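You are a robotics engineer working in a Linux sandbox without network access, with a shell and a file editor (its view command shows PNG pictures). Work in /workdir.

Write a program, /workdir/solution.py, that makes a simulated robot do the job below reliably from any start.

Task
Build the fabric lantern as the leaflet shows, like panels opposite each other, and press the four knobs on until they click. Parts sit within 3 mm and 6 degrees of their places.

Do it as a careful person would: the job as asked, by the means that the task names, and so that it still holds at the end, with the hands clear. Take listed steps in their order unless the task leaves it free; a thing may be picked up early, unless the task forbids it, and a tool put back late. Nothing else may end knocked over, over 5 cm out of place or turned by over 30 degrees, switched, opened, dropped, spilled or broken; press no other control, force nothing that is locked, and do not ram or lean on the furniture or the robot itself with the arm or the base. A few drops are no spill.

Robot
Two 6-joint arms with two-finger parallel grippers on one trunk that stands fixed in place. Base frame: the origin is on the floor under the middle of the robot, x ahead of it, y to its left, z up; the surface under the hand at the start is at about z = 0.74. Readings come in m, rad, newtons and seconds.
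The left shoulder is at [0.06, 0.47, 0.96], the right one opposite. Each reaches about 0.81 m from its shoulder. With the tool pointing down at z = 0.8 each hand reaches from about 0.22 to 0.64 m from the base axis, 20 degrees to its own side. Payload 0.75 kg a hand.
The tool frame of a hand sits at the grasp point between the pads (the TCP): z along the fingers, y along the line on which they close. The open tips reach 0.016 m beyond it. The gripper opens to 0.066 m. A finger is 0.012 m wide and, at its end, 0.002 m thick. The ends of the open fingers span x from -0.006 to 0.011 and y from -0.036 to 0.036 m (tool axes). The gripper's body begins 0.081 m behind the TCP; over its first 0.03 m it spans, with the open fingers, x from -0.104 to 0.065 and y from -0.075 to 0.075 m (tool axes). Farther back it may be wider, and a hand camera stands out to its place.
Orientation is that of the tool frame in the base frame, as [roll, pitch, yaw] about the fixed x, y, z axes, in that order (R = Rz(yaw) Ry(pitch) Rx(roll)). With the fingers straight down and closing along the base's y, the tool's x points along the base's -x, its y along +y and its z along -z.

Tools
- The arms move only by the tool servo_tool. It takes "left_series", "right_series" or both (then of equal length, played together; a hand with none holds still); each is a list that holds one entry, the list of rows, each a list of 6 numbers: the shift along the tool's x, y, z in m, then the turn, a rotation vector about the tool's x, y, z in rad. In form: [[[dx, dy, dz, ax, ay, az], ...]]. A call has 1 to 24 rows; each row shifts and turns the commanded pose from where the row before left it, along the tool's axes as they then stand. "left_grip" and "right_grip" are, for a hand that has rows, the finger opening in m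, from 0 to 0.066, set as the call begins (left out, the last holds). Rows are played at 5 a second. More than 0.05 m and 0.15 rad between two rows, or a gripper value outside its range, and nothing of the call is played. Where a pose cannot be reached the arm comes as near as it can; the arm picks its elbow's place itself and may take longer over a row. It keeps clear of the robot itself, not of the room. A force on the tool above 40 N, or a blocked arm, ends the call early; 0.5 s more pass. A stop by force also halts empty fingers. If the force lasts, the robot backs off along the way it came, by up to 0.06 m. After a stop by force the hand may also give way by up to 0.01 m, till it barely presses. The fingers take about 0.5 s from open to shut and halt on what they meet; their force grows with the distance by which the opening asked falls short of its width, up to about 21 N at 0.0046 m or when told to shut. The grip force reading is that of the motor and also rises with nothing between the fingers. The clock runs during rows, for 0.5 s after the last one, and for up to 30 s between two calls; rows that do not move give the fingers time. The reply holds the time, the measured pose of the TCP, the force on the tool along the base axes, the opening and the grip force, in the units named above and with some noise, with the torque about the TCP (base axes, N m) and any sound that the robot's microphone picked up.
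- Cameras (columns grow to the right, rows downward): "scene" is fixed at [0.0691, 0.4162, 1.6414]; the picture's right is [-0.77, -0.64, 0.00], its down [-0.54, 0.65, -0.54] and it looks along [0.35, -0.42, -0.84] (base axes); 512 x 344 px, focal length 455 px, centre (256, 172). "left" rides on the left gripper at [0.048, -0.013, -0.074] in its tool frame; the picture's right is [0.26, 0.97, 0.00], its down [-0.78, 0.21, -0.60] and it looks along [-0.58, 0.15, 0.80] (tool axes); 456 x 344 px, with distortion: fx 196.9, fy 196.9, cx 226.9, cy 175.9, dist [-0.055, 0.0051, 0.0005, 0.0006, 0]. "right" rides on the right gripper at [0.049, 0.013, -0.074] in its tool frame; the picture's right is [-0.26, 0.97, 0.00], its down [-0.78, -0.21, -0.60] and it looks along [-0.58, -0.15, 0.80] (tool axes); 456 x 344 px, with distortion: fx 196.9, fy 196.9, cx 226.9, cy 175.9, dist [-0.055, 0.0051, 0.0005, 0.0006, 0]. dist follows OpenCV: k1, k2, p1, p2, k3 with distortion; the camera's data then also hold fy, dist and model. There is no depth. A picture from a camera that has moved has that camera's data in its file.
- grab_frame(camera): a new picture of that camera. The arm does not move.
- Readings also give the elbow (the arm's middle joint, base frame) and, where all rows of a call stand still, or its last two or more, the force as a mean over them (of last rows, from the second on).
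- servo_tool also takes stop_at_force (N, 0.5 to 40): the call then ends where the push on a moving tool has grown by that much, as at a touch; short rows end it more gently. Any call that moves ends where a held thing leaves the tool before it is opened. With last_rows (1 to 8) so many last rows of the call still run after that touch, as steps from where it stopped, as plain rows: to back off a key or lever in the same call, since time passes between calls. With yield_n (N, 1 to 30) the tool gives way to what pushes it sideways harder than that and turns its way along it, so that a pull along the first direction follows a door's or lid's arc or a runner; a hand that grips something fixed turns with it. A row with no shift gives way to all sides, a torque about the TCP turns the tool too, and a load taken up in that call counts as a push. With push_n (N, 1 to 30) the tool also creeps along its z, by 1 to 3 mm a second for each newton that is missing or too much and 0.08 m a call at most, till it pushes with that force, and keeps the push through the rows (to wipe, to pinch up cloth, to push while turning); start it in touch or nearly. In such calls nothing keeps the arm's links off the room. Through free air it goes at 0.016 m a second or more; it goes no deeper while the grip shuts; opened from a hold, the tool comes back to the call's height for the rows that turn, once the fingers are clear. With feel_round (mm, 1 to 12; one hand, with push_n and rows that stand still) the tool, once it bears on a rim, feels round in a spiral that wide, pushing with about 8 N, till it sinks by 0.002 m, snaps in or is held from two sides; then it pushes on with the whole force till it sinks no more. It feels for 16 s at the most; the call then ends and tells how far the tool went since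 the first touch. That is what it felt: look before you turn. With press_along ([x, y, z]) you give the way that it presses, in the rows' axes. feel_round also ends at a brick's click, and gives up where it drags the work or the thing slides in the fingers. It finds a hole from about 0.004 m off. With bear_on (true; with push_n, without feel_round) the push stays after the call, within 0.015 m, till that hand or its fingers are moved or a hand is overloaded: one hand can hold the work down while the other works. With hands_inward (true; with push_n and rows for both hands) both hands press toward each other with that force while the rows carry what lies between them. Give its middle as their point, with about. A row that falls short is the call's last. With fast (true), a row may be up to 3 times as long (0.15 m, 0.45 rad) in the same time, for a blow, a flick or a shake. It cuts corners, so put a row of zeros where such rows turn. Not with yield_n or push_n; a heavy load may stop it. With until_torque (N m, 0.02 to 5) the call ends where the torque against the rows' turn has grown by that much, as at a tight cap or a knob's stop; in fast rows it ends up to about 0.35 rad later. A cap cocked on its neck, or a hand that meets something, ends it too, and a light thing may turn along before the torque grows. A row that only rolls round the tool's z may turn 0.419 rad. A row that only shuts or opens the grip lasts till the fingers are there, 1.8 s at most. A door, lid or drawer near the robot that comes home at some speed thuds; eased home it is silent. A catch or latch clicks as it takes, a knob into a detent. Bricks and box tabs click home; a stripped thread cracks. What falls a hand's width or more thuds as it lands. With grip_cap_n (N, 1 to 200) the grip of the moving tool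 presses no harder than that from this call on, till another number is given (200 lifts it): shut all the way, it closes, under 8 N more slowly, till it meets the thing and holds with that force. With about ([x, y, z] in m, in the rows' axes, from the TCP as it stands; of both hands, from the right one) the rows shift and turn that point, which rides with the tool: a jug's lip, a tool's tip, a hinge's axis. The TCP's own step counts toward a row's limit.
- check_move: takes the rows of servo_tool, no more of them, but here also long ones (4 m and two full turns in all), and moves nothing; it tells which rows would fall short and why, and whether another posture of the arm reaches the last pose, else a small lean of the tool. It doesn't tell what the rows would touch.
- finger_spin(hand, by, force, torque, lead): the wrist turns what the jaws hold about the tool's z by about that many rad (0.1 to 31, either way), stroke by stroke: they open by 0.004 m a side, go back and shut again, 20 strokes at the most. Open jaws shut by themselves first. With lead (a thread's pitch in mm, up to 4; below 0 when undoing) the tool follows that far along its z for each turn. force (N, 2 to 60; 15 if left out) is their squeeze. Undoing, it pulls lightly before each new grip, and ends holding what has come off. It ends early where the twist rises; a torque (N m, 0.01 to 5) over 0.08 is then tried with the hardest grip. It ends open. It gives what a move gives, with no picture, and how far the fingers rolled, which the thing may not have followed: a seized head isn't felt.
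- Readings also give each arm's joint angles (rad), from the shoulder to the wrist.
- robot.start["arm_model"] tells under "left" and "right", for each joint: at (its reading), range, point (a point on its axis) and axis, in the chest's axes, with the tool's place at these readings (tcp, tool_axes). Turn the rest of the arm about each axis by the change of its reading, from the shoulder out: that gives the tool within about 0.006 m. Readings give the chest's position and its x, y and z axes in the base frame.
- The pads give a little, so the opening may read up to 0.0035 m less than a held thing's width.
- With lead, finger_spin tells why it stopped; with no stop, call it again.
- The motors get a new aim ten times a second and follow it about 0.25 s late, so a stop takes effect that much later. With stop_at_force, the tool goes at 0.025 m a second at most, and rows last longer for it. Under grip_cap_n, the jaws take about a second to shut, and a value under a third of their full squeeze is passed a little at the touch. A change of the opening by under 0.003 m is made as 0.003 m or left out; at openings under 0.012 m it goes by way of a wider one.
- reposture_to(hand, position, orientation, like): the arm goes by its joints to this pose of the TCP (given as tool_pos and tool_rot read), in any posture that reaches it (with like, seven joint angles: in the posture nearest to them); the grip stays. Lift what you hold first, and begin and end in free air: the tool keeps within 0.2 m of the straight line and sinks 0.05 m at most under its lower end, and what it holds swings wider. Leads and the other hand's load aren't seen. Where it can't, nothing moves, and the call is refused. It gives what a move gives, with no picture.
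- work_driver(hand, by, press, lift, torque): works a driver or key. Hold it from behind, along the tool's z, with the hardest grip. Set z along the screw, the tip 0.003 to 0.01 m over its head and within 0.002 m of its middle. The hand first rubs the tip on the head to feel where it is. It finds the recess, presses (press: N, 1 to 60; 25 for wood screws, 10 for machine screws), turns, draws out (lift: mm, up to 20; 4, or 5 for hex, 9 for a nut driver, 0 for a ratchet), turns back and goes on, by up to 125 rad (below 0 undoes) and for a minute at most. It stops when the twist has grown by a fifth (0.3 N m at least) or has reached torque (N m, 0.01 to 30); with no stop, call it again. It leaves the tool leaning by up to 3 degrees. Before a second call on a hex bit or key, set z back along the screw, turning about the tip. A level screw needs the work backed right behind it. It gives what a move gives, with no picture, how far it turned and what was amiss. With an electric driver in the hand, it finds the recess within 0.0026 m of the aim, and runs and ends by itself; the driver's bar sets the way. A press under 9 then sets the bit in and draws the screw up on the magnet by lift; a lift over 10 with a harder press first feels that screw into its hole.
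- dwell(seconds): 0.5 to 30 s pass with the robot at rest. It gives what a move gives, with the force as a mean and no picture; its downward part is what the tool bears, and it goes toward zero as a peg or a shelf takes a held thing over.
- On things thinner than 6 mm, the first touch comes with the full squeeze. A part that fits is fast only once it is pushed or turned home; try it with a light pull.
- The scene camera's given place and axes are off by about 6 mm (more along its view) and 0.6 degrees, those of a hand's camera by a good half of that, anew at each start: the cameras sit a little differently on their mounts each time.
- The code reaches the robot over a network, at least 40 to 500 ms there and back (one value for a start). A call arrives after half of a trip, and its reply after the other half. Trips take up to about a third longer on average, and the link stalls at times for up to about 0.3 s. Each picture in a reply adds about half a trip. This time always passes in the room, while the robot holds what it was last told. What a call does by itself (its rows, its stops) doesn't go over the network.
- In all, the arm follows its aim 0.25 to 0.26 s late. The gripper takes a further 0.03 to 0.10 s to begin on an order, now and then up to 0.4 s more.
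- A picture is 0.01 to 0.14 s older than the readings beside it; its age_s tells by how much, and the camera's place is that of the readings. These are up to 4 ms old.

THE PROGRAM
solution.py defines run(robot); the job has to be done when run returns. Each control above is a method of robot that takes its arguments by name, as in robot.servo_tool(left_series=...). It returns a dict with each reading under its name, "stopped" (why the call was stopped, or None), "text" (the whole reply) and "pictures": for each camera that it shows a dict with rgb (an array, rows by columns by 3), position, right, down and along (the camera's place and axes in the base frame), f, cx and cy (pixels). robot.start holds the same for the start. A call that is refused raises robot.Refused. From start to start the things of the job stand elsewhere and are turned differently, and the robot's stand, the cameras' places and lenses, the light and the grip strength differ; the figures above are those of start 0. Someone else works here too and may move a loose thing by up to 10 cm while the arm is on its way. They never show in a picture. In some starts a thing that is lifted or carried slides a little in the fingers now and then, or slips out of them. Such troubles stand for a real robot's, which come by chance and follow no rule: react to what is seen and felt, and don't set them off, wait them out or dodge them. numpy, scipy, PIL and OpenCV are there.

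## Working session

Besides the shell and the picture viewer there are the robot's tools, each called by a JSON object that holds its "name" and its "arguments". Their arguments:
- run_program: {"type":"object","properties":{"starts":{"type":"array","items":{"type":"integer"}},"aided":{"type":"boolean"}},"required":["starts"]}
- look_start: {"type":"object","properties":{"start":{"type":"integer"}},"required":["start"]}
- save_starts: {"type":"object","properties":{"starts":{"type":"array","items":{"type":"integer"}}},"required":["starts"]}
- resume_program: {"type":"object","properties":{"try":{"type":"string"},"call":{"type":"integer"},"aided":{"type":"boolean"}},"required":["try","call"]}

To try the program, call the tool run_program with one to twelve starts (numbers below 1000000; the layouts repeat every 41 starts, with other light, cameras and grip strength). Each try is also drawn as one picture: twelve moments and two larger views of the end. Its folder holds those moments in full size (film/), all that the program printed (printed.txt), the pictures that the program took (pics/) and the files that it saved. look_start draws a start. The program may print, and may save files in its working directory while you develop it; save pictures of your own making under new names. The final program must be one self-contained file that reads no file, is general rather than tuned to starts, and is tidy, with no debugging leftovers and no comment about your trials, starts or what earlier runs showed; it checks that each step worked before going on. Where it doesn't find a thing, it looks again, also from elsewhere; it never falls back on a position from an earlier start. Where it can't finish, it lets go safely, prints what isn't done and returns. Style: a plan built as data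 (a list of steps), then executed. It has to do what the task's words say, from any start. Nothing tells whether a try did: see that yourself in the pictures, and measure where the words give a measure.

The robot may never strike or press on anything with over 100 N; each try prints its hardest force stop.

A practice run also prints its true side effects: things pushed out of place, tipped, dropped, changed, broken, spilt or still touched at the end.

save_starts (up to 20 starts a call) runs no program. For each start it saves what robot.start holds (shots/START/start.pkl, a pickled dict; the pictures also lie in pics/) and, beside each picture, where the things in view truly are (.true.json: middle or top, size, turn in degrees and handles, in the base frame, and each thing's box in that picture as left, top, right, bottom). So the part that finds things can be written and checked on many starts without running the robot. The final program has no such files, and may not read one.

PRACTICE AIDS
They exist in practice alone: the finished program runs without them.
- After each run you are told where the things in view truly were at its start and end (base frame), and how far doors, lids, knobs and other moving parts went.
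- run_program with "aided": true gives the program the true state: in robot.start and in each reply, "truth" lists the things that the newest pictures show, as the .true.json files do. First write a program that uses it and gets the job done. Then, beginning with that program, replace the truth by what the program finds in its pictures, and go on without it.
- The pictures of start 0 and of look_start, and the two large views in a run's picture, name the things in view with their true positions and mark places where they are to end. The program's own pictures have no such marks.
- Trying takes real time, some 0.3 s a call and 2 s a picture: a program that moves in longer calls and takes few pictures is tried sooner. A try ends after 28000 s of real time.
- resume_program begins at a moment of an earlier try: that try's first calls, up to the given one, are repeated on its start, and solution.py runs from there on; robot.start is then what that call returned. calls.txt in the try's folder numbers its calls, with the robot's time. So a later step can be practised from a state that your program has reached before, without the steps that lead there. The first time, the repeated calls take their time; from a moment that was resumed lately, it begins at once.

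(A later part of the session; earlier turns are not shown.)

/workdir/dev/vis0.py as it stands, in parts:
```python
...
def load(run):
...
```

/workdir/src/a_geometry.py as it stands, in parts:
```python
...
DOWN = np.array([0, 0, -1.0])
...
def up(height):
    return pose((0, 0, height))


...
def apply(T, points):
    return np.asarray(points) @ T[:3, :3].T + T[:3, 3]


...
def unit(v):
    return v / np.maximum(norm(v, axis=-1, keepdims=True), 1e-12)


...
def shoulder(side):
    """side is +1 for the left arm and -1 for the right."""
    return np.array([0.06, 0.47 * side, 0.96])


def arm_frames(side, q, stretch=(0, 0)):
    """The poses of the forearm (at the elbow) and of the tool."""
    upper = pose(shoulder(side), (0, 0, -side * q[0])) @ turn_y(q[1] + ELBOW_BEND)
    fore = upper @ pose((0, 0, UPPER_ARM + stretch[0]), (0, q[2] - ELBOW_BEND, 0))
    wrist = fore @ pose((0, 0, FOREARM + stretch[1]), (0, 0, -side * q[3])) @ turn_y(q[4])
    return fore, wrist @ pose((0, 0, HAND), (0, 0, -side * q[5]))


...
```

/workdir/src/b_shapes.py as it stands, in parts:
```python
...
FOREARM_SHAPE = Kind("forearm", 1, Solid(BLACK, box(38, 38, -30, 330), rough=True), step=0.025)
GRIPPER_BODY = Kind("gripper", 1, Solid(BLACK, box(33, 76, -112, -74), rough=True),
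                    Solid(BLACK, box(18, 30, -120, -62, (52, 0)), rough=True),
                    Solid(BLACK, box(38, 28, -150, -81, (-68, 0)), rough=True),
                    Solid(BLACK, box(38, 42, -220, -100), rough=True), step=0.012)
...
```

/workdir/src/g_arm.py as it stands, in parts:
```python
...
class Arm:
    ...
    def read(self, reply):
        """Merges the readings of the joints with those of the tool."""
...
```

{"name": "run_program", "arguments": {"starts": [1,5,7,8,9,10,12,15], "aided": true}}

```text
start 1: the program ran to its end; ended at 1201 s after 605 calls; force stops 0; side effects: lantern post0 is still touched; picture: runs/026_start1/film.png
truly, at the start (base frame, m): lantern base middle [0.573, -0.004, 0.752], turned -155.0 degrees; brass candle cup middle [0.342, -0.187, 0.75], turned -90.0 degrees; battery candle middle [0.393, -0.363, 0.769], turned -171.0 degrees; grooved post middle [0.597, 0.301, 0.835], turned -178.0 degrees; red lantern panel middle [0.539, -0.263, 0.815], turned 4.0 degrees; grooved post middle [0.598, 0.249, 0.835], turned 92.0 degrees; cream lantern panel middle [0.541, -0.304, 0.815], turned 4.0 degrees; grooved post middle [0.6, 0.197, 0.835], turned 92.0 degrees; red lantern panel middle [0.544, -0.352, 0.815], turned 4.0 degrees; grooved post middle [0.602, 0.145, 0.835], turned -178.0 degrees; cream lantern panel middle [0.548, -0.406, 0.815], turned 4.0 degrees; lantern top frame middle [0.44, 0.257, 0.768], turned -20.0 degrees; red knob middle [0.442, 0.048, 0.749], turned -119.0 degrees; red knob middle [0.437, -0.053, 0.749], turned 135.0 degrees; red knob middle [0.595, -0.192, 0.749], turned -137.0 degrees; red knob middle [0.429, 0.13, 0.749], turned -138.0 degrees
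truly, at the end (base frame, m): lantern base middle [0.355, -0.068, 0.752], turned -154.0 degrees; brass candle cup middle [0.354, -0.068, 0.767], turned -78.0 degrees; battery candle middle [0.354, -0.068, 0.79], turned 175.0 degrees; grooved post middle [0.377, 0.0, 0.851], turned -154.0 degrees; red lantern panel middle [0.539, -0.263, 0.815], turned 4.0 degrees; grooved post middle [0.288, -0.045, 0.835], turned -63.0 degrees; cream lantern panel middle [0.541, -0.304, 0.815], turned 4.0 degrees; grooved post middle [0.331, -0.135, 0.835], turned 25.0 degrees; red lantern panel middle [0.544, -0.352, 0.815], turned 4.0 degrees; grooved post middle [0.422, -0.091, 0.835], turned 115.0 degrees; cream lantern panel middle [0.548, -0.406, 0.815], turned 4.0 degrees; lantern top frame middle [0.44, 0.257, 0.768], turned -20.0 degrees; red knob middle [0.315, 0.167, 0.749], turned -138.0 degrees; red knob middle [0.395, -0.453, 0.749], turned 75.0 degrees; red knob middle [0.595, -0.192, 0.749], turned -137.0 degrees; red knob middle [0.429, 0.13, 0.749], turned -138.0 degrees

start 5: the program ran to its end; ended at 1204 s after 701 calls; force stops 0; side effects: lantern post1 is still touched; picture: runs/026_start5/film.png
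truly, at the start (base frame, m): lantern base middle [0.523, -0.056, 0.752], turned -33.0 degrees; brass candle cup middle [0.455, -0.555, 0.75], turned 87.0 degrees; battery candle middle [0.286, -0.132, 0.769], turned 151.0 degrees; grooved post middle [0.577, 0.26, 0.835], turned -170.0 degrees; red lantern panel middle [0.452, -0.291, 0.815], turned 1.0 degrees; grooved post middle [0.586, 0.209, 0.835], turned 100.0 degrees; cream lantern panel middle [0.453, -0.333, 0.815], turned 1.0 degrees; grooved post middle [0.595, 0.158, 0.835], turned 100.0 degrees; red lantern panel middle [0.454, -0.381, 0.815], turned 1.0 degrees; grooved post middle [0.605, 0.107, 0.835], turned -170.0 degrees; cream lantern panel middle [0.455, -0.435, 0.815], turned 1.0 degrees; lantern top frame middle [0.437, 0.303, 0.768], turned 13.0 degrees; red knob middle [0.373, 0.057, 0.749], turned -74.0 degrees; red knob middle [0.398, -0.105, 0.749], turned 159.0 degrees; red knob middle [0.273, 0.163, 0.749], turned -140.0 degrees; red knob middle [0.574, -0.226, 0.749], turned -129.0 degrees
truly, at the end (base frame, m): lantern base middle [0.311, -0.069, 0.752], turned 21.0 degrees; brass candle cup middle [0.311, -0.068, 0.767], turned 154.0 degrees; battery candle middle [0.311, -0.068, 0.79], turned 139.0 degrees; grooved post middle [0.577, 0.26, 0.835], turned -170.0 degrees; red lantern panel middle [0.452, -0.291, 0.815], turned 1.0 degrees; grooved post middle [0.247, -0.04, 0.847], turned -69.0 degrees; cream lantern panel middle [0.453, -0.333, 0.815], turned 1.0 degrees; grooved post middle [0.282, -0.133, 0.835], turned 21.0 degrees; red lantern panel middle [0.454, -0.381, 0.815], turned 1.0 degrees; grooved post middle [0.375, -0.098, 0.835], turned 110.0 degrees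; cream lantern panel middle [0.455, -0.435, 0.815], turned 1.0 degrees; lantern top frame middle [0.437, 0.303, 0.768], turned 13.0 degrees; red knob middle [0.524, -0.131, 0.749], turned -94.0 degrees; red knob middle [0.452, -0.18, 0.749], turned 159.0 degrees; red knob middle [0.273, 0.163, 0.749], turned -140.0 degrees; red knob middle [0.574, -0.226, 0.749], turned -129.0 degrees

start 7: the program ran to its end; ended at 1202 s after 612 calls; force stops 0; side effects: lantern post3 is still touched; lantern post3 does not stay where it was left; picture: runs/026_start7/film.png
truly, at the start (base frame, m): lantern base middle [0.45, -0.047, 0.752], turned -65.0 degrees; brass candle cup middle [0.348, 0.101, 0.75], turned -134.0 degrees; battery candle middle [0.301, -0.015, 0.769], turned 13.0 degrees; grooved post middle [0.516, 0.334, 0.835], turned -167.0 degrees; red lantern panel middle [0.402, -0.23, 0.815], turned -31.0 degrees; grooved post middle [0.528, 0.283, 0.835], turned 103.0 degrees; cream lantern panel middle [0.38, -0.266, 0.815], turned -31.0 degrees; grooved post middle [0.539, 0.232, 0.835], turned 103.0 degrees; red lantern panel middle [0.356, -0.308, 0.815], turned -31.0 degrees; grooved post middle [0.551, 0.181, 0.835], turned -167.0 degrees; cream lantern panel middle [0.328, -0.354, 0.815], turned -31.0 degrees; lantern top frame middle [0.301, 0.337, 0.768], turned -72.0 degrees; red knob middle [0.262, -0.073, 0.749], turned 111.0 degrees; red knob middle [0.45, 0.12, 0.749], turned 106.0 degrees; red knob middle [0.213, 0.17, 0.749], turned 142.0 degrees; red knob middle [0.518, 0.085, 0.749], turned -3.0 degrees
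truly, at the end (base frame, m): lantern base middle [0.296, -0.067, 0.752], turned -69.0 degrees; brass candle cup middle [0.296, -0.066, 0.767], turned -178.0 degrees; battery candle middle [0.296, -0.065, 0.79], turned -3.0 degrees; grooved post middle [0.361, -0.096, 0.835], turned 110.0 degrees; red lantern panel middle [0.402, -0.23, 0.815], turned -31.0 degrees; grooved post middle [0.267, -0.131, 0.835], turned 20.0 degrees; cream lantern panel middle [0.38, -0.266, 0.815], turned -31.0 degrees; grooved post middle [0.232, -0.037, 0.835], turned -69.0 degrees; red lantern panel middle [0.356, -0.308, 0.815], turned -31.0 degrees; grooved post middle [0.326, -0.005, 0.854], turned -159.0 degrees; cream lantern panel middle [0.328, -0.354, 0.815], turned -31.0 degrees; lantern top frame middle [0.301, 0.337, 0.768], turned -72.0 degrees; red knob middle [0.468, -0.429, 0.749], turned 109.0 degrees; red knob middle [0.45, 0.12, 0.749], turned 106.0 degrees; red knob middle [0.213, 0.17, 0.749], turned 142.0 degrees; red knob middle [0.518, 0.085, 0.749], turned -3.0 degrees

start 8: the program ran to its end; ended at 1201 s after 662 calls; force stops 0; side effects: lantern post3 is still touched; picture: runs/026_start8/film.png
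truly, at the start (base frame, m): lantern base middle [0.39, -0.084, 0.752], turned -95.0 degrees; brass candle cup middle [0.521, -0.127, 0.75], turned -58.0 degrees; battery candle middle [0.249, -0.197, 0.769], turned 15.0 degrees; grooved post middle [0.501, 0.296, 0.835], turned 172.0 degrees; red lantern panel middle [0.329, -0.291, 0.815], turned -4.0 degrees; grooved post middle [0.494, 0.244, 0.835], turned 82.0 degrees; cream lantern panel middle [0.326, -0.332, 0.815], turned -4.0 degrees; grooved post middle [0.487, 0.193, 0.835], turned 82.0 degrees; red lantern panel middle [0.323, -0.38, 0.815], turned -4.0 degrees; grooved post middle [0.48, 0.141, 0.835], turned 172.0 degrees; cream lantern panel middle [0.319, -0.434, 0.815], turned -4.0 degrees; lantern top frame middle [0.278, 0.272, 0.768], turned -80.0 degrees; red knob middle [0.338, -0.193, 0.749], turned -39.0 degrees; red knob middle [0.239, -0.037, 0.749], turned -141.0 degrees; red knob middle [0.262, 0.019, 0.749], turned -139.0 degrees; red knob middle [0.43, 0.07, 0.749], turned 23.0 degrees
truly, at the end (base frame, m): lantern base middle [0.314, -0.065, 0.752], turned -78.0 degrees; brass candle cup middle [0.315, -0.065, 0.767], turned -54.0 degrees; battery candle middle [0.315, -0.064, 0.79], turned -113.0 degrees; red lantern panel middle [0.329, -0.291, 0.815], turned -4.0 degrees; cream lantern panel middle [0.326, -0.332, 0.815], turned -4.0 degrees; grooved post middle [0.275, -0.125, 0.835], turned 11.0 degrees; red lantern panel middle [0.323, -0.38, 0.815], turned -4.0 degrees; grooved post middle [0.373, -0.104, 0.85], turned 102.0 degrees; cream lantern panel middle [0.319, -0.434, 0.815], turned -4.0 degrees; lantern top frame middle [0.278, 0.272, 0.768], turned -80.0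 degrees; red knob middle [0.502, -0.386, 0.749], turned -99.0 degrees; red knob middle [0.478, -0.235, 0.749], turned -81.0 degrees; red knob middle [0.5, -0.309, 0.749], turned -98.0 degrees; leaflet middle [0.683, -0.149, 0.873], turned -91.0 degrees; panel block middle [0.324, -0.359, 0.752], turned -94.0 degrees

start 9: the program ran to its end; ended at 138 s after 60 calls; force stops 0; side effects: none; picture: runs/026_start9/film.png
truly, at the start (base frame, m): lantern base middle [0.363, -0.075, 0.752], turned 149.0 degrees; brass candle cup middle [0.228, -0.22, 0.75], turned 106.0 degrees; battery candle middle [0.257, 0.106, 0.769], turned 99.0 degrees; grooved post middle [0.491, 0.346, 0.835], turned 177.0 degrees; red lantern panel middle [0.379, -0.251, 0.815], turned -13.0 degrees; grooved post middle [0.488, 0.294, 0.835], turned 87.0 degrees; cream lantern panel middle [0.37, -0.292, 0.815], turned -13.0 degrees; grooved post middle [0.485, 0.242, 0.835], turned 87.0 degrees; red lantern panel middle [0.359, -0.339, 0.815], turned -13.0 degrees; grooved post middle [0.483, 0.19, 0.835], turned 177.0 degrees; cream lantern panel middle [0.347, -0.392, 0.815], turned -13.0 degrees; lantern top frame middle [0.24, 0.237, 0.768], turned 104.0 degrees; red knob middle [0.427, 0.096, 0.749], turned -143.0 degrees; red knob middle [0.497, 0.067, 0.749], turned 48.0 degrees; red knob middle [0.506, -0.032, 0.749], turned -82.0 degrees; panel block middle [0.364, -0.319, 0.752], turned -103.0 degrees
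truly, at the end (base frame, m): lantern base middle [0.301, -0.07, 0.752], turned 113.0 degrees; brass candle cup middle [0.211, -0.274, 0.75], turned 115.0 degrees; battery candle middle [0.257, 0.106, 0.769], turned 99.0 degrees; grooved post middle [0.491, 0.346, 0.835], turned 177.0 degrees; red lantern panel middle [0.379, -0.251, 0.815], turned -13.0 degrees; grooved post middle [0.488, 0.294, 0.835], turned 87.0 degrees; cream lantern panel middle [0.37, -0.292, 0.815], turned -13.0 degrees; grooved post middle [0.485, 0.242, 0.835], turned 87.0 degrees; red lantern panel middle [0.359, -0.339, 0.815], turned -13.0 degrees; grooved post middle [0.483, 0.19, 0.835], turned 177.0 degrees; cream lantern panel middle [0.347, -0.392, 0.815], turned -13.0 degrees; lantern top frame middle [0.24, 0.237, 0.768], turned 104.0 degrees; red knob middle [0.194, 0.041, 0.749], turned -92.0 degrees; red knob middle [0.497, 0.067, 0.749], turned 48.0 degrees; red knob middle [0.506, -0.032, 0.749], turned -82.0 degrees; panel block middle [0.364, -0.319, 0.752], turned -103.0 degrees

start 10: the program ran to its end; ended at 910 s after 593 calls; force stops 0; side effects: none; picture: runs/026_start10/film.png
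truly, at the start (base frame, m): lantern base middle [0.361, -0.003, 0.752], turned -92.0 degrees; brass candle cup middle [0.326, -0.257, 0.75], turned 3.0 degrees; battery candle middle [0.288, -0.383, 0.769], turned 123.0 degrees; grooved post middle [0.478, 0.328, 0.835], turned -178.0 degrees; red lantern panel middle [0.454, -0.253, 0.815], turned 8.0 degrees; grooved post middle [0.479, 0.276, 0.835], turned 92.0 degrees; cream lantern panel middle [0.46, -0.294, 0.815], turned 8.0 degrees; grooved post middle [0.481, 0.224, 0.835], turned 92.0 degrees; red lantern panel middle [0.467, -0.341, 0.815], turned 8.0 degrees; grooved post middle [0.483, 0.173, 0.835], turned -178.0 degrees; cream lantern panel middle [0.475, -0.395, 0.815], turned 8.0 degrees; lantern top frame middle [0.34, 0.227, 0.768], turned 4.0 degrees; red knob middle [0.404, 0.108, 0.749], turned -74.0 degrees; red knob middle [0.237, -0.239, 0.749], turned 73.0 degrees; red knob middle [0.565, -0.038, 0.749], turned -111.0 degrees; red knob middle [0.544, 0.048, 0.749], turned -172.0 degrees
truly, at the end (base frame, m): lantern base middle [0.294, -0.066, 0.752], turned -68.0 degrees; brass candle cup middle [0.294, -0.066, 0.767], turned -79.0 degrees; battery candle middle [0.294, -0.067, 0.79], turned 148.0 degrees; grooved post middle [0.322, -0.001, 0.835], turned -158.0 degrees; red lantern panel middle [0.454, -0.253, 0.815], turned 8.0 degrees; grooved post middle [0.229, -0.039, 0.835], turned -68.0 degrees; cream lantern panel middle [0.46, -0.294, 0.815], turned 8.0 degrees; grooved post middle [0.267, -0.132, 0.835], turned 22.0 degrees; red lantern panel middle [0.467, -0.341, 0.815], turned 8.0 degrees; grooved post middle [0.36, -0.094, 0.835], turned 112.0 degrees; cream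 lantern panel middle [0.475, -0.395, 0.815], turned 8.0 degrees; lantern top frame middle [0.34, 0.227, 0.768], turned 4.0 degrees; red knob middle [0.404, 0.108, 0.749], turned -74.0 degrees; red knob middle [0.237, -0.239, 0.749], turned 73.0 degrees; red knob middle [0.565, -0.038, 0.749], turned -111.0 degrees; red knob middle [0.544, 0.048, 0.749], turned -172.0 degrees

start 12: the program ran to its end; ended at 963 s after 548 calls; force stops 0; side effects: none; picture: runs/026_start12/film.png
truly, at the start (base frame, m): lantern base middle [0.418, -0.068, 0.752], turned -74.0 degrees; brass candle cup middle [0.339, -0.366, 0.75], turned 108.0 degrees; battery candle middle [0.284, -0.035, 0.769], turned -78.0 degrees; grooved post middle [0.545, 0.256, 0.835], turned 175.0 degrees; red lantern panel middle [0.517, -0.249, 0.815], turned 2.0 degrees; grooved post middle [0.541, 0.204, 0.835], turned 85.0 degrees; cream lantern panel middle [0.518, -0.291, 0.815], turned 2.0 degrees; grooved post middle [0.537, 0.152, 0.835], turned 85.0 degrees; red lantern panel middle [0.52, -0.339, 0.815], turned 2.0 degrees; grooved post middle [0.533, 0.1, 0.835], turned 175.0 degrees; cream lantern panel middle [0.521, -0.393, 0.815], turned 2.0 degrees; lantern top frame middle [0.384, 0.16, 0.768], turned -16.0 degrees; red knob middle [0.321, 0.306, 0.749], turned -80.0 degrees; red knob middle [0.408, -0.199, 0.749], turned 116.0 degrees; red knob middle [0.298, -0.179, 0.749], turned -170.0 degrees; red knob middle [0.25, -0.163, 0.749], turned 72.0 degrees
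truly, at the end (base frame, m): lantern base middle [0.307, -0.074, 0.752], turned -68.0 degrees; brass candle cup middle [0.307, -0.075, 0.767], turned 142.0 degrees; battery candle middle [0.307, -0.075, 0.79], turned -62.0 degrees; grooved post middle [0.335, -0.009, 0.835], turned -158.0 degrees; red lantern panel middle [0.517, -0.249, 0.815], turned 2.0 degrees; grooved post middle [0.242, -0.046, 0.835], turned -68.0 degrees; cream lantern panel middle [0.518, -0.291, 0.815], turned 2.0 degrees; grooved post middle [0.279, -0.139, 0.835], turned 21.0 degrees; red lantern panel middle [0.52, -0.339, 0.815], turned 2.0 degrees; grooved post middle [0.372, -0.102, 0.835], turned 111.0 degrees; cream lantern panel middle [0.521, -0.393, 0.815], turned 2.0 degrees; lantern top frame middle [0.384, 0.16, 0.768], turned -16.0 degrees; red knob middle [0.321, 0.306, 0.749], turned -80.0 degrees; red knob middle [0.408, -0.199, 0.749], turned 116.0 degrees; red knob middle [0.375, -0.462, 0.749], turned 130.0 degrees; red knob middle [0.3, -0.437, 0.749], turned 52.0 degrees

start 15: the program ran to its end; ended at 920 s after 596 calls; force stops 0; side effects: none; picture: runs/026_start15/film.png
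truly, at the start (base frame, m): lantern base middle [0.443, -0.102, 0.752], turned 102.0 degrees; brass candle cup middle [0.251, -0.069, 0.75], turned -5.0 degrees; battery candle middle [0.287, 0.009, 0.769], turned 28.0 degrees; grooved post middle [0.427, 0.303, 0.835], turned 176.0 degrees; red lantern panel middle [0.294, -0.277, 0.815], turned -9.0 degrees; grooved post middle [0.424, 0.251, 0.835], turned 86.0 degrees; cream lantern panel middle [0.287, -0.318, 0.815], turned -9.0 degrees; grooved post middle [0.42, 0.199, 0.835], turned 86.0 degrees; red lantern panel middle [0.279, -0.365, 0.815], turned -9.0 degrees; grooved post middle [0.417, 0.147, 0.835], turned 176.0 degrees; cream lantern panel middle [0.27, -0.419, 0.815], turned -9.0 degrees; lantern top frame middle [0.239, 0.215, 0.768], turned -102.0 degrees; red knob middle [0.386, 0.06, 0.749], turned -174.0 degrees; red knob middle [0.382, 0.013, 0.749], turned 16.0 degrees; red knob middle [0.558, 0.248, 0.749], turned 99.0 degrees; red knob middle [0.501, 0.228, 0.749], turned -63.0 degrees
truly, at the end (base frame, m): lantern base middle [0.302, -0.072, 0.752], turned 113.0 degrees; brass candle cup middle [0.302, -0.072, 0.767], turned 51.0 degrees; battery candle middle [0.302, -0.073, 0.79], turned 45.0 degrees; grooved post middle [0.368, -0.098, 0.835], turned 113.0 degrees; red lantern panel middle [0.294, -0.277, 0.815], turned -9.0 degrees; grooved post middle [0.237, -0.045, 0.835], turned -67.0 degrees; cream lantern panel middle [0.287, -0.318, 0.815], turned -9.0 degrees; grooved post middle [0.329, -0.006, 0.835], turned -157.0 degrees; red lantern panel middle [0.279, -0.365, 0.815], turned -9.0 degrees; grooved post middle [0.276, -0.137, 0.835], turned 23.0 degrees;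 cream lantern panel middle [0.27, -0.419, 0.815], turned -9.0 degrees; lantern top frame middle [0.239, 0.215, 0.768], turned -102.0 degrees; red knob middle [0.558, 0.248, 0.749], turned 99.0 degrees; panel block middle [0.283, -0.345, 0.752], turned -99.0 degrees; post block middle [0.422, 0.225, 0.752], turned -94.0 degrees
```

```bash
cd /workdir && for d in runs/026_*; do echo "## $d $(tail -1 $d/log.txt)"; grep -v '^ *[0-9]' $d/log.txt | cut -c1-150 | tail -4; done
cat > dev/rg.py <<'E'
exec(open('/workdir/src/a_geometry.py').read())
import pickle,sys,glob
for d in sorted(glob.glob(f'runs/{sys.argv[1]}_*/tr.pkl')):
    TR=pickle.load(open(d,'rb'));last=None;print('\n#',d.split('/')[1],end='')
    for r in TR:
        if last is None or norm(r['frame'][:3,3]-last)>.03: print('\n',r['arm'][0],end=' ')
        last=r['frame'][:3,3];out=unit((last-shoulder(1 if r['arm']=='left' else -1))*[1,1,0]);v=r['frame'][:3,:3]@r['before'][:3]
        print('%s(%.1f,%.1f)'%(('+' if r['ok'] else '-')+(r['mode'] or '')[:1],v@out,v@np.cross(out,DOWN)),end=' ')
E
python dev/rg.py 026
```

```text
## runs/026_start1 1200.7 c605  real 1789 cpu 111
  File "solution.py", line 2072, in _
    if D['t']>LIMIT[0]: raise RuntimeError('time cap')
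                        ^^^^^^^^^^^^^^^^^^^^^^^^^^^^^^
RuntimeError: time cap
## runs/026_start10  910.2 c593  real 1455 cpu 102
The lantern is built.
## runs/026_start12  962.6 c548  real 1500 cpu 104
The lantern is built.
## runs/026_start15  919.7 c596  real 1399 cpu 113
find all parts: the left arm was stopped: stopped in row 24 (left hand): the arm was blocked (forearm on something outside); the commanded pose is now
The lantern is built.
## runs/026_start5 1203.6 c701  real 1887 cpu 101
  File "solution.py", line 2072, in _
    if D['t']>LIMIT[0]: raise RuntimeError('time cap')
                        ^^^^^^^^^^^^^^^^^^^^^^^^^^^^^^
RuntimeError: time cap
## runs/026_start7 1202.1 c612  real 1783 cpu 123
  File "solution.py", line 2072, in _
    if D['t']>LIMIT[0]: raise RuntimeError('time cap')
                        ^^^^^^^^^^^^^^^^^^^^^^^^^^^^^^
RuntimeError: time cap
## runs/026_start8 1200.4 c662  real 1743 cpu 112
  File "solution.py", line 2072, in _
    if D['t']>LIMIT[0]: raise RuntimeError('time cap')
                        ^^^^^^^^^^^^^^^^^^^^^^^^^^^^^^
RuntimeError: time cap
## runs/026_start9  138.1 c60  real 193 cpu 19
set the cup into the base: the cup is not where it was
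set the cup into the base: there is no way to move the cup
Not done: set the cup into the base; set the candle into the cup; clear the space around the base; stand post 1 in its socket; stand post 2 in its soc

# 026_start1
 l +t(-1.6,-0.7) +c(0.8,0.8) +t(-0.3,-0.6) +c(1.0,0.1) -t(-2.6,0.0) +c(0.6,0.2) -t(-2.4,-0.0) +(-1.3,0.9) +t(0.1,0.7) -c(1.5,0.8) +t(-0.3,1.3) 
 l +t(0.2,1.4) -c(-2.3,2.7) +(-1.7,-0.5) -c(1.3,-0.7) -t(-1.4,2.4) -c(-1.6,2.4) +t(-0.8,1.7) +c(0.8,0.5) -t(-1.2,1.9) +c(1.2,-0.2) 
 l -t(1.1,1.6) -c(1.5,2.0) -t(2.5,2.2) -c(0.9,1.9) -t(-0.2,3.2) +c(-0.5,1.0) -t(-0.4,4.2) -c(0.7,2.7) -t(1.4,0.4) -c(2.1,3.1) -t(0.9,1.9) -c(1.0,3.0) -t(0.4,2.0) -c(1.1,0.8) -t(-0.1,2.7) -c(0.8,2.5) +t(0.6,2.2) 
 l +(-0.8,-0.2) +c(-0.5,1.3) -t(1.3,2.5) 
# 026_start10
 l -t(-1.8,1.1) +(-0.7,1.4) +(-0.9,-0.7) +c(1.1,-0.2) -t(-1.9,-0.1) +c(0.5,1.3) -t(-3.3,1.2) -c(-1.8,3.0) +t(-2.2,-1.0) +c(0.4,1.8) 
 l +(-1.7,1.1) -c(-1.2,2.4) -t(-1.9,-0.0) -c(-1.8,-0.3) -t(-4.8,2.8) -c(-0.7,2.7) +t(-1.7,1.4) +c(0.5,2.0) -t(-1.6,1.1) +(-0.0,-0.8) 
 l -t(-1.6,2.4) +c(-1.5,1.2) +t(0.6,0.6) +c(-0.1,-0.8) -t(-3.7,2.7) -c(-1.7,2.1) -t(-0.9,2.2) +c(-1.8,1.6) +(-1.2,0.8) -c(0.7,1.5) -t(-1.8,2.0) +c(-1.8,1.6) 
 l +t(0.1,0.1) +c(0.8,1.6) -t(0.5,2.3) +(-1.7,1.3) -t(-2.0,-0.3) -c(1.4,1.8) +t(0.3,1.3) +c(0.9,0.2) +t(0.1,-1.4) -c(-2.4,-0.5) +t(0.1,1.5) 
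# 026_start12
 l -t(-2.4,1.4) +(-1.5,0.5) -t(-1.1,-0.2) +(0.2,0.3) -t(-3.2,0.4) -c(-1.7,1.0) -t(-3.3,-0.1) -c(-2.5,1.4) +t(-0.9,1.2) +c(0.7,0.7) 
 l -t(-2.3,1.4) -c(-2.4,2.6) -t(-2.1,-0.6) +(-0.6,0.6) -t(-3.0,1.9) -c(-1.9,3.0) -t(-1.8,1.5) +c(-1.1,1.2) -t(-1.8,2.4) +c(-0.8,0.2) 
 l -t(-1.2,2.2) -c(-3.0,0.3) +(-0.1,0.9) +(-0.7,-0.3) -t(-2.1,2.0) -c(-3.0,2.4) -t(-2.0,2.3) -c(-1.2,1.9) +t(-1.0,-0.7) +c(0.2,0.8) 
 l +(-1.2,-0.3) +(-0.8,1.1) -t(-0.0,2.7) +(-0.8,0.4) -t(-2.7,-0.3) +(-0.3,0.6) +(0.0,0.9) +(0.0,0.2) +(-1.0,0.3) -c(-2.7,0.7) +(-1.2,1.6) 
# 026_start15
 l -t(-5.4,-0.4) +(0.3,0.4) +(-0.9,-0.3) +(-0.5,0.4) +(-1.7,-0.9) +c(1.4,1.1) -t(-2.9,1.4) -c(-2.2,1.8) +(-1.6,1.1) -c(0.6,1.7) +t(-1.9,1.7) 
 l +(-0.8,1.8) -c(-2.1,2.8) -t(-2.9,0.1) +(-0.7,-0.5) -t(-2.2,2.8) -c(-1.3,3.6) +t(-1.7,2.0) +c(0.2,1.4) -t(-1.4,1.3) +c(-0.8,0.5) 
 l -t(-1.3,1.7) +(-1.8,0.2) +(-0.4,0.5) +(-1.0,0.1) -t(-1.7,1.7) -c(-1.4,1.8) -t(-1.6,1.6) -c(-0.7,1.7) +(-1.5,-0.4) +(-0.1,0.9) 
 l +(-0.4,-1.1) -c(1.3,-0.0) +t(1.0,1.5) +(-0.2,-0.7) +(-1.7,-0.5) +c(1.8,0.3) -t(1.1,-0.6) -c(2.4,0.1) -t(0.8,-2.3) +c(-0.8,-0.6) 
# 026_start5
 l -t(-2.0,1.7) +(0.0,0.7) +t(0.8,-0.4) +c(1.2,-0.4) +t(-1.5,-1.0) -c(1.1,2.3) +t(-0.8,-0.0) +c(-1.5,2.7) +t(-0.6,-0.1) +c(1.9,1.0) 
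 l -t(0.5,1.5) -c(-0.9,3.2) +(-0.9,-0.9) +c(1.5,-1.3) +t(-1.1,1.6) -c(0.4,2.1) +(-0.3,0.4) -c(0.6,1.6) +t(-1.1,1.8) +c(0.9,0.6) 
 l -t(1.2,1.3) +(0.0,-0.1) -t(2.9,-0.2) +c(1.2,-1.1) -t(-0.9,2.2) -c(0.8,1.8) -t(1.7,1.4) -c(1.3,1.0) -t(1.3,0.2) -c(2.0,0.7) -t(1.1,-1.6) -c(1.6,-0.1) -t(1.7,-0.0) -c(1.7,-0.1) -t(1.5,-0.3) -c(2.2,-0.4) -t(1.5,-0.9) -c(1.5,0.0) -t(2.2,-0.8) -c(1.6,-0.6) -t(2.5,-0.5) -c(2.0,-0.4) -t(1.6,-1.1) -c(2.2,-0.4) 
 l +t(-0.1,0.5) +c(0.1,-0.9) +t(-0.2,-1.5) +c(-1.2,-0.2) -t(1.6,2.1) +c(0.1,1.2) +(-0.8,-0.3) +c(-0.4,1.5) -t(-0.9,2.4) +c(1.5,0.5) 
# 026_start7
 l +(-0.6,0.5) +c(1.8,0.2) -t(0.7,-1.2) +c(0.9,-0.1) +(-1.1,-0.8) -c(1.8,1.8) -t(-2.6,0.3) +c(0.3,1.3) +(0.5,0.5) -c(0.9,1.3) -t(0.9,0.2) -c(-0.5,1.1) +t(-0.4,0.8) 
 l +t(0.1,2.1) +(-1.4,1.5) +t(-0.3,-0.8) -c(1.2,-0.2) -t(-0.2,3.0) -c(-0.4,3.1) +t(0.1,0.7) +c(1.7,2.4) -t(-1.6,1.4) +c(1.5,-0.5) 
 l -t(-0.1,2.2) +c(-0.2,-0.8) -t(2.0,0.3) -c(1.4,0.2) -t(-1.6,1.2) -c(-1.7,2.4) -t(-0.9,2.3) -c(-0.4,1.6) -t(1.0,0.0) -c(2.0,0.5) +t(0.3,-0.8) 
 l +t(-0.4,0.4) +c(1.6,1.2) +t(0.7,0.6) -c(1.1,0.0) +t(-0.4,0.2) -c(1.6,1.8) +t(0.8,1.0) 
# 026_start8
 l -t(-2.6,0.6) +(0.0,-0.4) +(-0.3,-1.6) +c(0.4,-1.2) -t(-3.0,-3.5) +c(-1.1,-0.9) -t(-2.4,-1.0) -c(-2.1,-0.4) -t(-1.6,-1.2) +c(0.3,-0.4) 
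 l +(-1.0,-0.3) -c(-2.7,0.2) -t(-2.1,-1.8) -c(-0.2,-2.2) -t(-2.5,0.9) -c(-2.6,0.7) -t(-2.4,-0.2) +(-1.4,0.2) -t(-2.4,0.3) -c(-0.4,-2.1) -t(-2.8,-1.3) -c(-3.0,-1.5) -t(-3.1,-0.7) -c(-2.4,-1.5) -t(-1.2,-1.5) -c(-1.4,-0.8) -t(-2.6,-1.1) -c(-2.6,-1.4) -t(-2.6,-1.2) -c(-3.0,-1.3) -t(-2.6,-1.5) -c(-3.2,-0.4) -t(-3.1,-0.8) -c(-3.8,-1.2) 
 l -t(-2.3,-1.1) -c(-1.2,-1.8) +t(-1.2,0.2) +(-0.7,-0.6) -t(-3.0,-2.7) -c(-3.1,-1.2) -t(-2.3,-0.9) -c(-4.2,-0.6) -t(-1.7,-0.4) -c(-1.9,1.5) -t(-3.4,-0.5) -(-1.8,-0.1) -t(-2.5,0.0) -c(-3.8,-0.5) +t(-2.3,0.3) 
 r -t(1.5,0.8) 
```

```bash
cd /workdir
f(){ awk -v a=$2 -v b=$3 '{n=substr($2,2)+0} n>=a&&n<=b' runs/026_start$1/log.txt | sed 's/\[[^]]*\] F//; s/open [0-9.]*//; s/  */ /g' | cut -c1-110; }; grep -n "TRIAL 1[2-4]" runs/026_start8/log.txt | head -3| cut -c1-50; f 8 486 503; grep "TRIAL 1[1-3]" runs/026_start1/log.txt | cut -c1-50; grep -B8 -A3 STOPPED runs/026_start15/log.txt | cut -c1-200; cat dev/lg.sh
```

```text
531: 718.5 c380   TRIAL 12 [ 2.9  1.1 17.7  0.1 -2
544: 734.8 c390   TRIAL 13 [ 2.1  1.8 18.1  1.6  1
558: 754.7 c401   TRIAL 14 [ 1.   1.7 19.9  0.2  2
 889.2 c486 move l 5 [ 2. -1.1 -6.1] 
 889.2 c486 >carry_over left 0.03
 889.2 c486 >park right
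 896.3 c488 move r 27 [5.8 1. 3.6] 
 903.2 c490 move l 25 [-9.2 13.6 0.6] 
 903.2 c490 >post_watcher left False
 908.3 c491 move r 18 [1.7 0.1 3.8] 
 908.3 c492 look r OFF [-1.3 1.6 29.7 6.1 -3.7 0.1] pos:86 *pos:82 bas:98 top:96 can:94 cup!:56
 908.3 c493 look l OFF [-1.6 3.1 30.3 7.4 -0.6 -2.4] *pos:98 bas!:100 pos:97 RK:100
 908.3 c493 again OFF [-1.3 3. 30.2 7.2 -1. -2.6] *pos:74/79 *pos:98
 912.1 c494 move l 7 [-5.7 9.4 1. ] OFF [-3.5 2.5 17.4 0. 16.5 -8.6]
 914.6 c495 move l 8 [ 0.8 -0.3 2.5] OFF [-0.3 -0.9 21.8 -5. 7.1 -1.2]
 916.8 c496 move l 7 [ 1.8 -1.5 2.9] OFF [-0.7 0. 20.3 -6.2 3.7 2.5]
 916.8 c497 look r OFF [-1. 0.3 20.4 -5.9 3.6 1.9] pos:82 *pos:72/71 bas:97 top:97 can:94 cup!:53
 916.8 c498 look l OFF [-1.2 2.4 20.4 -2.2 4.2 0.2] *pos:98 bas:100 pos:99 RK:100
 916.8 c498 again OFF [-1.1 2.3 20.4 -2.3 4. -0.1] *pos:70/68 *pos:96
 919.4 c499 move l 2 [ 3.9 -3.9 4. ] OFF [ -1.2 -0.2 15.4 -11.8 3.3 -0.1]
 924.1 c500 move l 19 [ 10.4 -14.9 -2.4] OFF [-3.1 0.4 16.2 -7.2 11.3 2.7]
 924.1 c500 TRIAL 0 [-1.1 2.3 20.4 -2.3 4. -0.1] twist alse
 925.9 c501 move l 5 [ 1.1 -3.6 -5.4] OFF [-2.2 1.2 28.8 -7.8 7.2 -2.8]
 925.9 c502 look r OFF [-2. 1.6 28.6 -6.3 5.1 -3.3] pos:86 *pos:82 bas:97 top:99 can:94 cup!:77
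 925.9 c503 look l OFF [-1.7 2.6 30. -6.3 5.7 -5.1] *pos:97 pos:94 RK:100
 925.9 c503 again OFF [ -1.4 2.6 28.4 -6.6 7.1 -11.5] *pos:68/84 *pos:81
1035.7 c514   TRIAL 11 [ 1.1  3.  19.1  3.1 -2.8  
1049.4 c522   TRIAL 12 [ 0.5  2.  17.5  1.1  2.9 -
1067.0 c532   TRIAL 13 [ 1.1  0.7 19.1 -0.4 -1.1 -
  20.5 c12   >scan 
  24.9 c13    move l 16 [250.7 238.7 922.8] F [ 1.3 -7.6 -2.4] open 66.0 
  24.9 c14    look l  top:90 RK:97 pos!:79 pos:87 pos:85
  24.9 c14   >scan 
  27.4 c15    move r 7 [ 231.  -435.1  948.1] F [5.4 1.1 0.4] open 66.0 
  27.4 c16    look r  RK:91 cre:98 red:92
  27.4 c16   >scan 
  33.7 c17    TEXT stopped in row 24 (left hand): the arm was blocked (forearm on something outside); the commanded pose is now the measured one
  33.7 c17    STOPPED stopped in row 24 (left hand): the arm was blocked (forearm on something outside); the commanded pose is now the measured one
  33.7 c17    >take_command left
  34.5 c18    move l 26 [390.1 496.2 850.3] F [ 1.3  1.  -1.5] open 66.0 
find all parts: the left arm was stopped: stopped in row 24 (left hand): the arm was blocked (forearm on something outside); the commanded pose is now the measured one
#!/bin/sh
awk -v a=$2 -v b=$3 '{n=substr($2,2)+0; if(n>=a&&n<=b) print}' /workdir/runs/$1/log.txt | sed 's/^ *[0-9.]* //; s/  */ /g; s/\[ /[/g; s/\. / /g' | cut -c1-${4:-190}
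```

View /workdir/runs/026_start15/film.png

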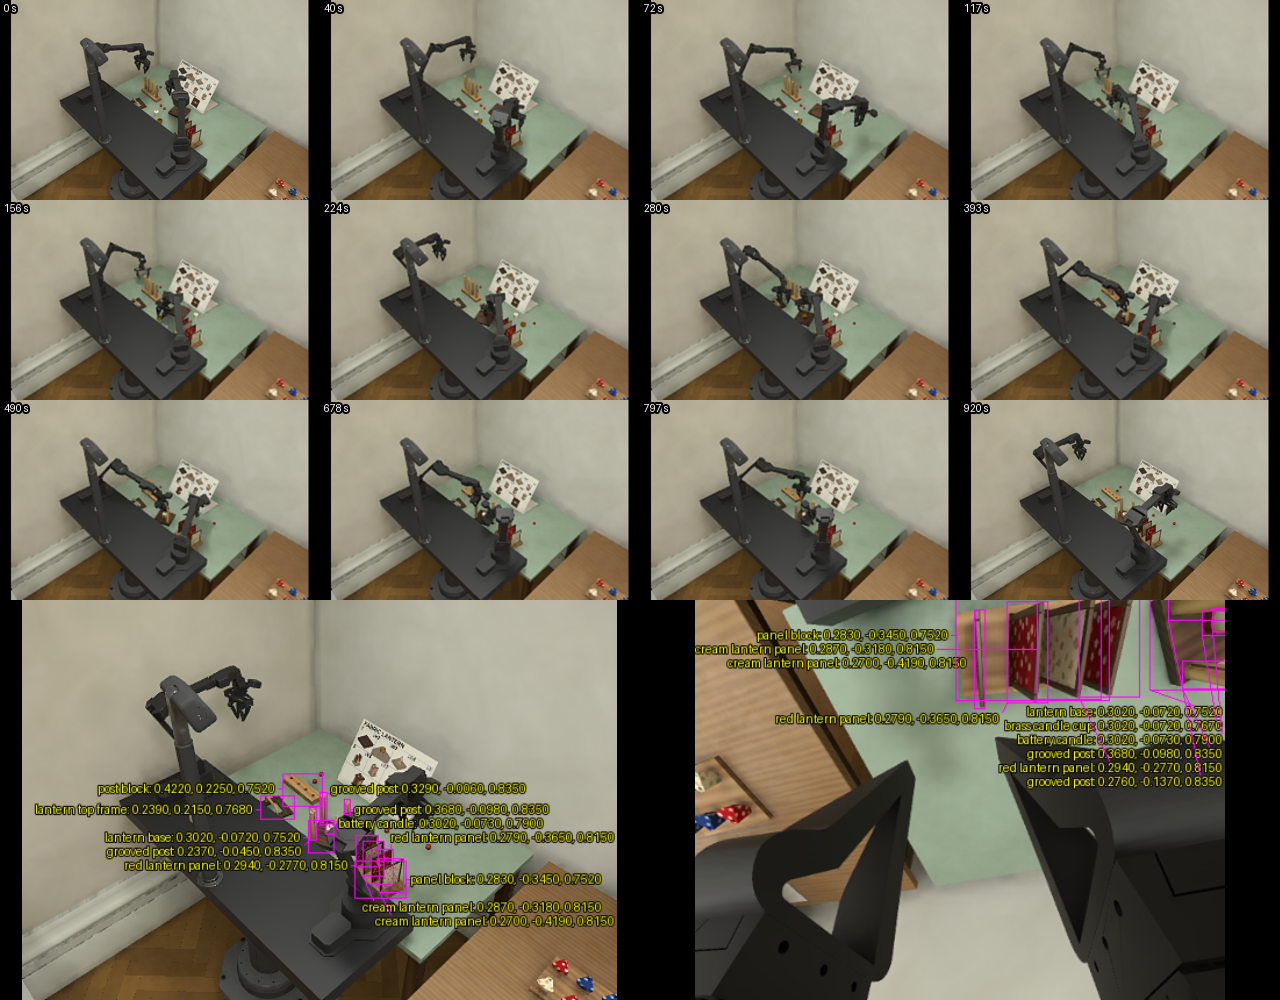

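```bash
cd /workdir && cat src/b_shapes.py | sed -n '60,150p'; cat > /tmp/a.py <<'E'
import glob,pickle
for _f in sorted(glob.glob('/workdir/src/*.py')): exec(compile(open(_f).read(),_f,'exec'))
np.set_printoptions(suppress=True,precision=3,linewidth=200)
rec=pickle.load(open('runs/026_start15/rec2.pkl','rb'))[0];o=rec[17][2]
q=np.delete(o['left_joint angles'],2);f,t=arm_frames(1,q);print(q,o['left_wrist_force'],apply(f,FOREARM_SHAPE.points).max(0),apply(t,GRIPPER_BODY.points).max(0),(t@up(-.2))[:3,3])
E
python /tmp/a.py
```

```text
    def edges_from(self, eye):
        """The ends of the edges that may show from the eye: outline, sharp creases and rims of holes."""
        front = self.heights(eye) > 0
        a, b = self.edges[:, 2:].T
        show = (front[a] != front[b]) | (front[a] & self.sharp())
        return np.vstack([self.corners[self.edges[show, :2]]] +
                         [hole.corners[hole.edges[hole.sharp(), :2]] for hole in self.holes])

    def sharp(self):
        return (self.planes[self.edges[:, 2], :3] * self.planes[self.edges[:, 3], :3]).sum(1) < 0.3

    def wire(self, step):
        """Points along all edges."""
        return np.vstack([np.linspace(a, b, int(norm(b - a) / step) + 2) for a, b in self.corners[self.edges[:, :2]]])


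class Kind:
    """A rigid shape that looks the same in `folds` turns about its z axis (0: in any turn)."""

    def __init__(self, name, folds, *solids, step=6 * MM):
        self.name, self.folds, self.solids = name, folds, solids
        wire = np.vstack([solid.wire(step) for solid in solids])
        self.points = wire[np.unique((wire / step * 2).round(), axis=0, return_index=True)[1]]
        self.middle = (wire.min(0) + wire.max(0)) / 2
        self.radius = norm(wire - self.middle, axis=1).max()


Body = namedtuple("Body", "kind pose")


def gap(one, other, enough):
    """Roughly the free distance between two bodies, up to what is enough."""
    if norm(apply(one.pose, one.kind.middle) - apply(other.pose, other.kind.middle)) > (
            one.kind.radius + other.kind.radius + max(enough, 0)):
        return enough
    for a, b in ((one, other), (other, one)):
        points = apply(inv(b.pose) @ a.pose, a.kind.points)
        for solid in b.kind.solids:
            near = points[(abs(points - solid.middle) < solid.half + enough).all(1)]
            enough = solid.heights(near).max(1).min(initial=enough)
    return enough


CORNERS = [(-SOCKET, -SOCKET), (SOCKET, -SOCKET), (SOCKET, SOCKET), (-SOCKET, SOCKET)]
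BASE = Kind("base", 4, Solid(WALNUT, box(68, 68, 0, BASE_TOP), holes=[
    lathe((23, 18), (23, BASE_TOP), sides=24), *(box(6.4, 6.4, 7, BASE_TOP, at) for at in CORNERS)]))
CUP = Kind("cup", 0, Solid(BRASS, lathe((20, 0), (22, 2), (22, 20), sides=24),
                           holes=[lathe((18.7, 3), (18.7, 20), sides=24)]))
CANDLE = Kind("candle", 0, Solid(WHITE, lathe((16, 0), (17.9, 2), (17.9, 38.5), sides=24)),
              Solid(BRASS, lathe((2, 38.5), (5, 46), (1, 59), sides=6), rough=True))
KNOB = Kind("knob", 0, Solid(RED, lathe((10, 0), (10.8, 2), (10.8, 14), (6, 17), (1, 18)),
                             holes=[lathe((4.5, 0), (4.5, 12), sides=8)]))
POST = Kind("post", 1,
            Solid(PALE, box(9, 9, 0, POST_LENGTH),
                  holes=[box(2.25, 3, 0, POST_LENGTH, (6.75, 0)), box(3, 2.25, 0, POST_LENGTH, (0, 6.75))]),
            Solid(PALE, box(6, 6, 1.2 - TENON, 0), box(4.8, 4.8, -TENON, 0)),
            Solid(PALE, lathe((4, POST_LENGTH), (4, POST_LENGTH + 15.5), (2.6, POST_LENGTH + PIN), sides=12)))
RED_PANEL, CREAM_PANEL = PANELS = tuple(
    Kind(name, 2, Solid(WALNUT, box(45, 2.5, 0, 139, bevel=0.8), holes=[box(37, 2.5, 8, 131)]),
         Solid(fabric, box(37, 0.5, 8, 131)))
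    for name, fabric in (("red panel", RED), ("cream panel", CREAM)))
TOP = Kind("top frame", 2,
           Solid(WALNUT, box(68, 68, 0, PLATE), holes=[
               box(37, 37, 0, PLATE), *(lathe((4.7, 0), (4.7, PLATE), at=at, sides=12) for at in CORNERS)]),
           Solid(PALE, lathe((4.9, -36), (4.9, 36), at=(HANDLE, 0), sides=12)[:, ::-1]),
           *(Solid(PALE, lathe((9, PLATE), (6, 46), at=(50 * end, 0), sides=8),
                   box(6, 5, 45, 56, (42 * end, 0)), rough=True) for end in (-1, 1)))
POST_RACK = Kind("post rack", 2, Solid(PALE, box(105, 30, 0, 24)))
PANEL_RACK = Kind("panel rack", 2, Solid(PALE, box(100, 55, 0, 24)))
STAND = Kind("robot's stand", 1, Solid(BLACK, box(200, 620, 40, 112, (-10, 0)), rough=True), step=0.05)
WORK_SPACE = Kind("work space", 4, Solid(GREEN, box(120, 120, 0, 220), rough=True), step=0.05)
FOREARM_SHAPE = Kind("forearm", 1, Solid(BLACK, box(38, 38, -30, 330), rough=True), step=0.025)
GRIPPER_BODY = Kind("gripper", 1, Solid(BLACK, box(33, 76, -112, -74), rough=True),
                    Solid(BLACK, box(18, 30, -120, -62, (52, 0)), rough=True),
                    Solid(BLACK, box(38, 28, -150, -81, (-68, 0)), rough=True),
                    Solid(BLACK, box(38, 42, -220, -100), rough=True), step=0.012)
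FINGER_HULL = [(-3.5, 0, 17), (8.5, 0, 17), (-3.5, 3, 17), (8.5, 3.5, 17), (-21.5, 4, -35), (-21.5, 22, -35),
               (16, 18, -18), (28, 4, -42), (28, 30, -42), (-30, 4, -70), (-30, 32, -70), (28, 32, -70), (28, 8, -70)]
FINGER_EDGES = [(-2.2, 0, 16.4), (-20.47, 5.05, -35), (7.7, 0, 16.4), (7.6, 2.53, 16.4), (14.72, 16.99, -18)]
GRIP_POINT = pose((2.7 * MM, 0, 14 * MM))


def finger_shapes(corners, opening, rough):
    finger = np.array(corners) + [0, opening / MM / 2, 0]
    return Kind("fingers", 1, *(Solid(BLACK, finger * [1, sign, 1], rough=rough) for sign in (1, -1)))


@functools.lru_cache(maxsize=None)
def finger_hull(opening_mm):
    return finger_shapes(FINGER_HULL, max(opening_mm, 0) * MM, True)

[-0.487  0.206  2.197  0.785  1.049 -2.84 ] [-0.7, -0.9, -1.3] [0.405 0.677 1.289] [0.448 0.669 1.07 ] [0.344 0.621 1.02 ]
```

```bash
cd /workdir && f(){ awk -v a=$2 -v b=$3 '{n=substr($2,2)+0} n>=a&&n<=b' runs/026_start$1/log.txt | sed 's/\[[^]]*\] F//; s/open [0-9.]*//; s/  */ /g' | cut -c1-90; }; f 8 381 398 | grep -v again; echo; f 1 515 530 | grep -v again
```

```text
 720.3 c381 move l 5 [ 1. -0.5 -5.6] OFF [ 1.5 2.8 27.9 10. 1.5 0.7]
 720.3 c382 look r OFF [ 3.8 2.8 29.2 10. -15.5 0.7] *pos:79/79 bas:71/73 pos:95 RK:86 top
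 720.3 c383 look l OFF [ 4.9 4.1 30.1 10.3 -15.2 -1. ] *pos:88 pos:90 bas!:100 RK:94 red:8
 724.3 c384 move l 7 [ 0.3 -2.3 3.5] OFF [ 2.5 -0.5 18.4 -0.8 -2.1 -2.1]
 726.5 c385 move l 7 [ 0.5 -1.6 3.3] OFF [ 0.2 0.3 18.6 0.1 2.1 -2.4]
 728.8 c386 move l 7 [-0.1 -1.3 3.2] OFF [ 0.6 0.5 18.6 -0.2 3.1 2.4]
 728.8 c387 look r OFF [ 0.6 0.4 18.3 -0.4 3. 2.6] *pos:80/82 bas:66/72 pos:94 RK:86 top:9
 728.8 c388 look l OFF [ 2.2 1.8 18.2 1.6 1.4 2.7] *pos:88 pos:93 bas:100 RK:100 red:86 kn
 731.4 c389 move l 2 [ 4.1 -5. 6.6] OFF [-2.7 0.2 17.5 0.3 17.7 8.3]
 734.8 c390 move l 13 [-4.9 12.3 2.9] OFF [-1.2 -1.5 17.8 2.1 9.4 8.8]
 734.8 c390 TRIAL 13 [ 2.1 1.8 18.1 1.6 1.3 2.7] circle alse
 736.6 c391 move l 5 [ 1.2 0.2 -6.2] OFF [ 0.8 3.1 27.7 6.8 3.6 4. ]
 736.6 c392 look r OFF [ 2.5 3.1 28. 6.5 -14.6 3.9] *pos:80/85 bas:68/67 pos:94 RK:86 top:
 736.6 c393 look l OFF [ 3.6 4.6 28.5 8.5 -15.2 2.7] *pos:87 pos:91 RK:95 red:88 kno:80/60
 740.4 c394 move l 7 [-2.6 4.5 3.3] OFF [ 3.9 0.8 16.4 -0.3 -7.1 -2.2]
 742.9 c395 move l 8 [ 0. -0.4 2.9] OFF [ 2. -0.4 18.5 -2.4 -3.3 1.4]
 745.1 c396 move l 7 [-2.8 4.7 3.5] OFF [ 3.4 1.8 16.6 0.9 -9.8 -2.5]
 747.5 c397 move l 8 [ 1.1 -1.3 3.1] OFF [-1. 0.3 20. -1.5 4.8 2.1]
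 747.5 c398 look r OFF [-0.7 0.3 20.3 -1.4 4.2 2.5] *pos:83 bas:68/61 pos:97 RK:87 top:98 

1037.7 c515 move l 5 [-7.3 12.9 -3.1] OFF [-1.6 1.2 22.1 0.4 8.8 3.1]
1037.7 c516 look r OFF [-1.5 2.1 21.9 0.4 8.8 3.4] pos:90 bas:89 pos:81 *pos:90 top:70/70 
1037.7 c517 look l OFF [-0.1 3. 22.3 0.1 7.2 4.6] *pos:81 pos:90 bas:91 can:90 cup:100
1041.6 c518 move l 7 [ 1.4 -2.9 3. ] OFF [-0.3 0.6 19. 0.5 1.2 -2.7]
1041.6 c519 look r OFF [-0.2 1. 19.1 1.9 1. -2.3] pos:90 bas:92 pos!:77 *pos:78/84 top:67/
1041.6 c520 look l OFF [ 0.5 2.2 17.5 1.3 2.8 -1.1] *pos:80 pos:92 bas:90 can:90 cup:100
1044.6 c521 move l 2 [ 2. -3.4 7.2] OFF [-0.1 0.3 15.8 -1.3 1.4 -4.7]
1049.4 c522 move l 19 [ 6.7 -11.4 0.9] OFF [ 1.6 1.2 16.4 -3.1 -3.9 1.5]
1049.4 c522 TRIAL 12 [ 0.5 2. 17.5 1.1 2.9 -1.3] twist alse
1051.3 c523 move l 5 [-10.5 15.2 -2.2] OFF [-1.9 2.2 25.7 -0.3 9.4 1.6]
1051.3 c524 look r OFF [-1.8 2.6 25.5 -3.1 9.4 1.7] pos:92 bas:90 pos!:75 *pos:86 top:70/7
1051.3 c525 look l OFF [-0.3 3.6 25.6 -4.4 8.6 2.8] *pos:79/81 pos:92 bas:85 can:96 cup:10
1055.6 c526 move l 7 [ 4.8 -8.2 5.2] OFF [-1.5 1. 16.3 -2.9 4.8 3.7]
1058.1 c527 move l 8 [ 0.4 -2.7 3.5] OFF [-0.3 -0.5 20.2 -2. -1.1 1.8]
1060.4 c528 move l 7 [ 0.3 -2.5 3.6] OFF [-0. 0.6 19.6 1.1 -2.4 0.7]
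1060.4 c529 look r OFF [ 0.1 1. 19.7 2.1 -2.6 1.1] pos:95 bas:90 pos:82 *pos:82 top:70/70 
1060.4 c530 look l OFF [ 1.2 2.3 19. 2.3 -2.1 1.3] *pos:81 pos:88 bas:88 can:90 cup:100
```

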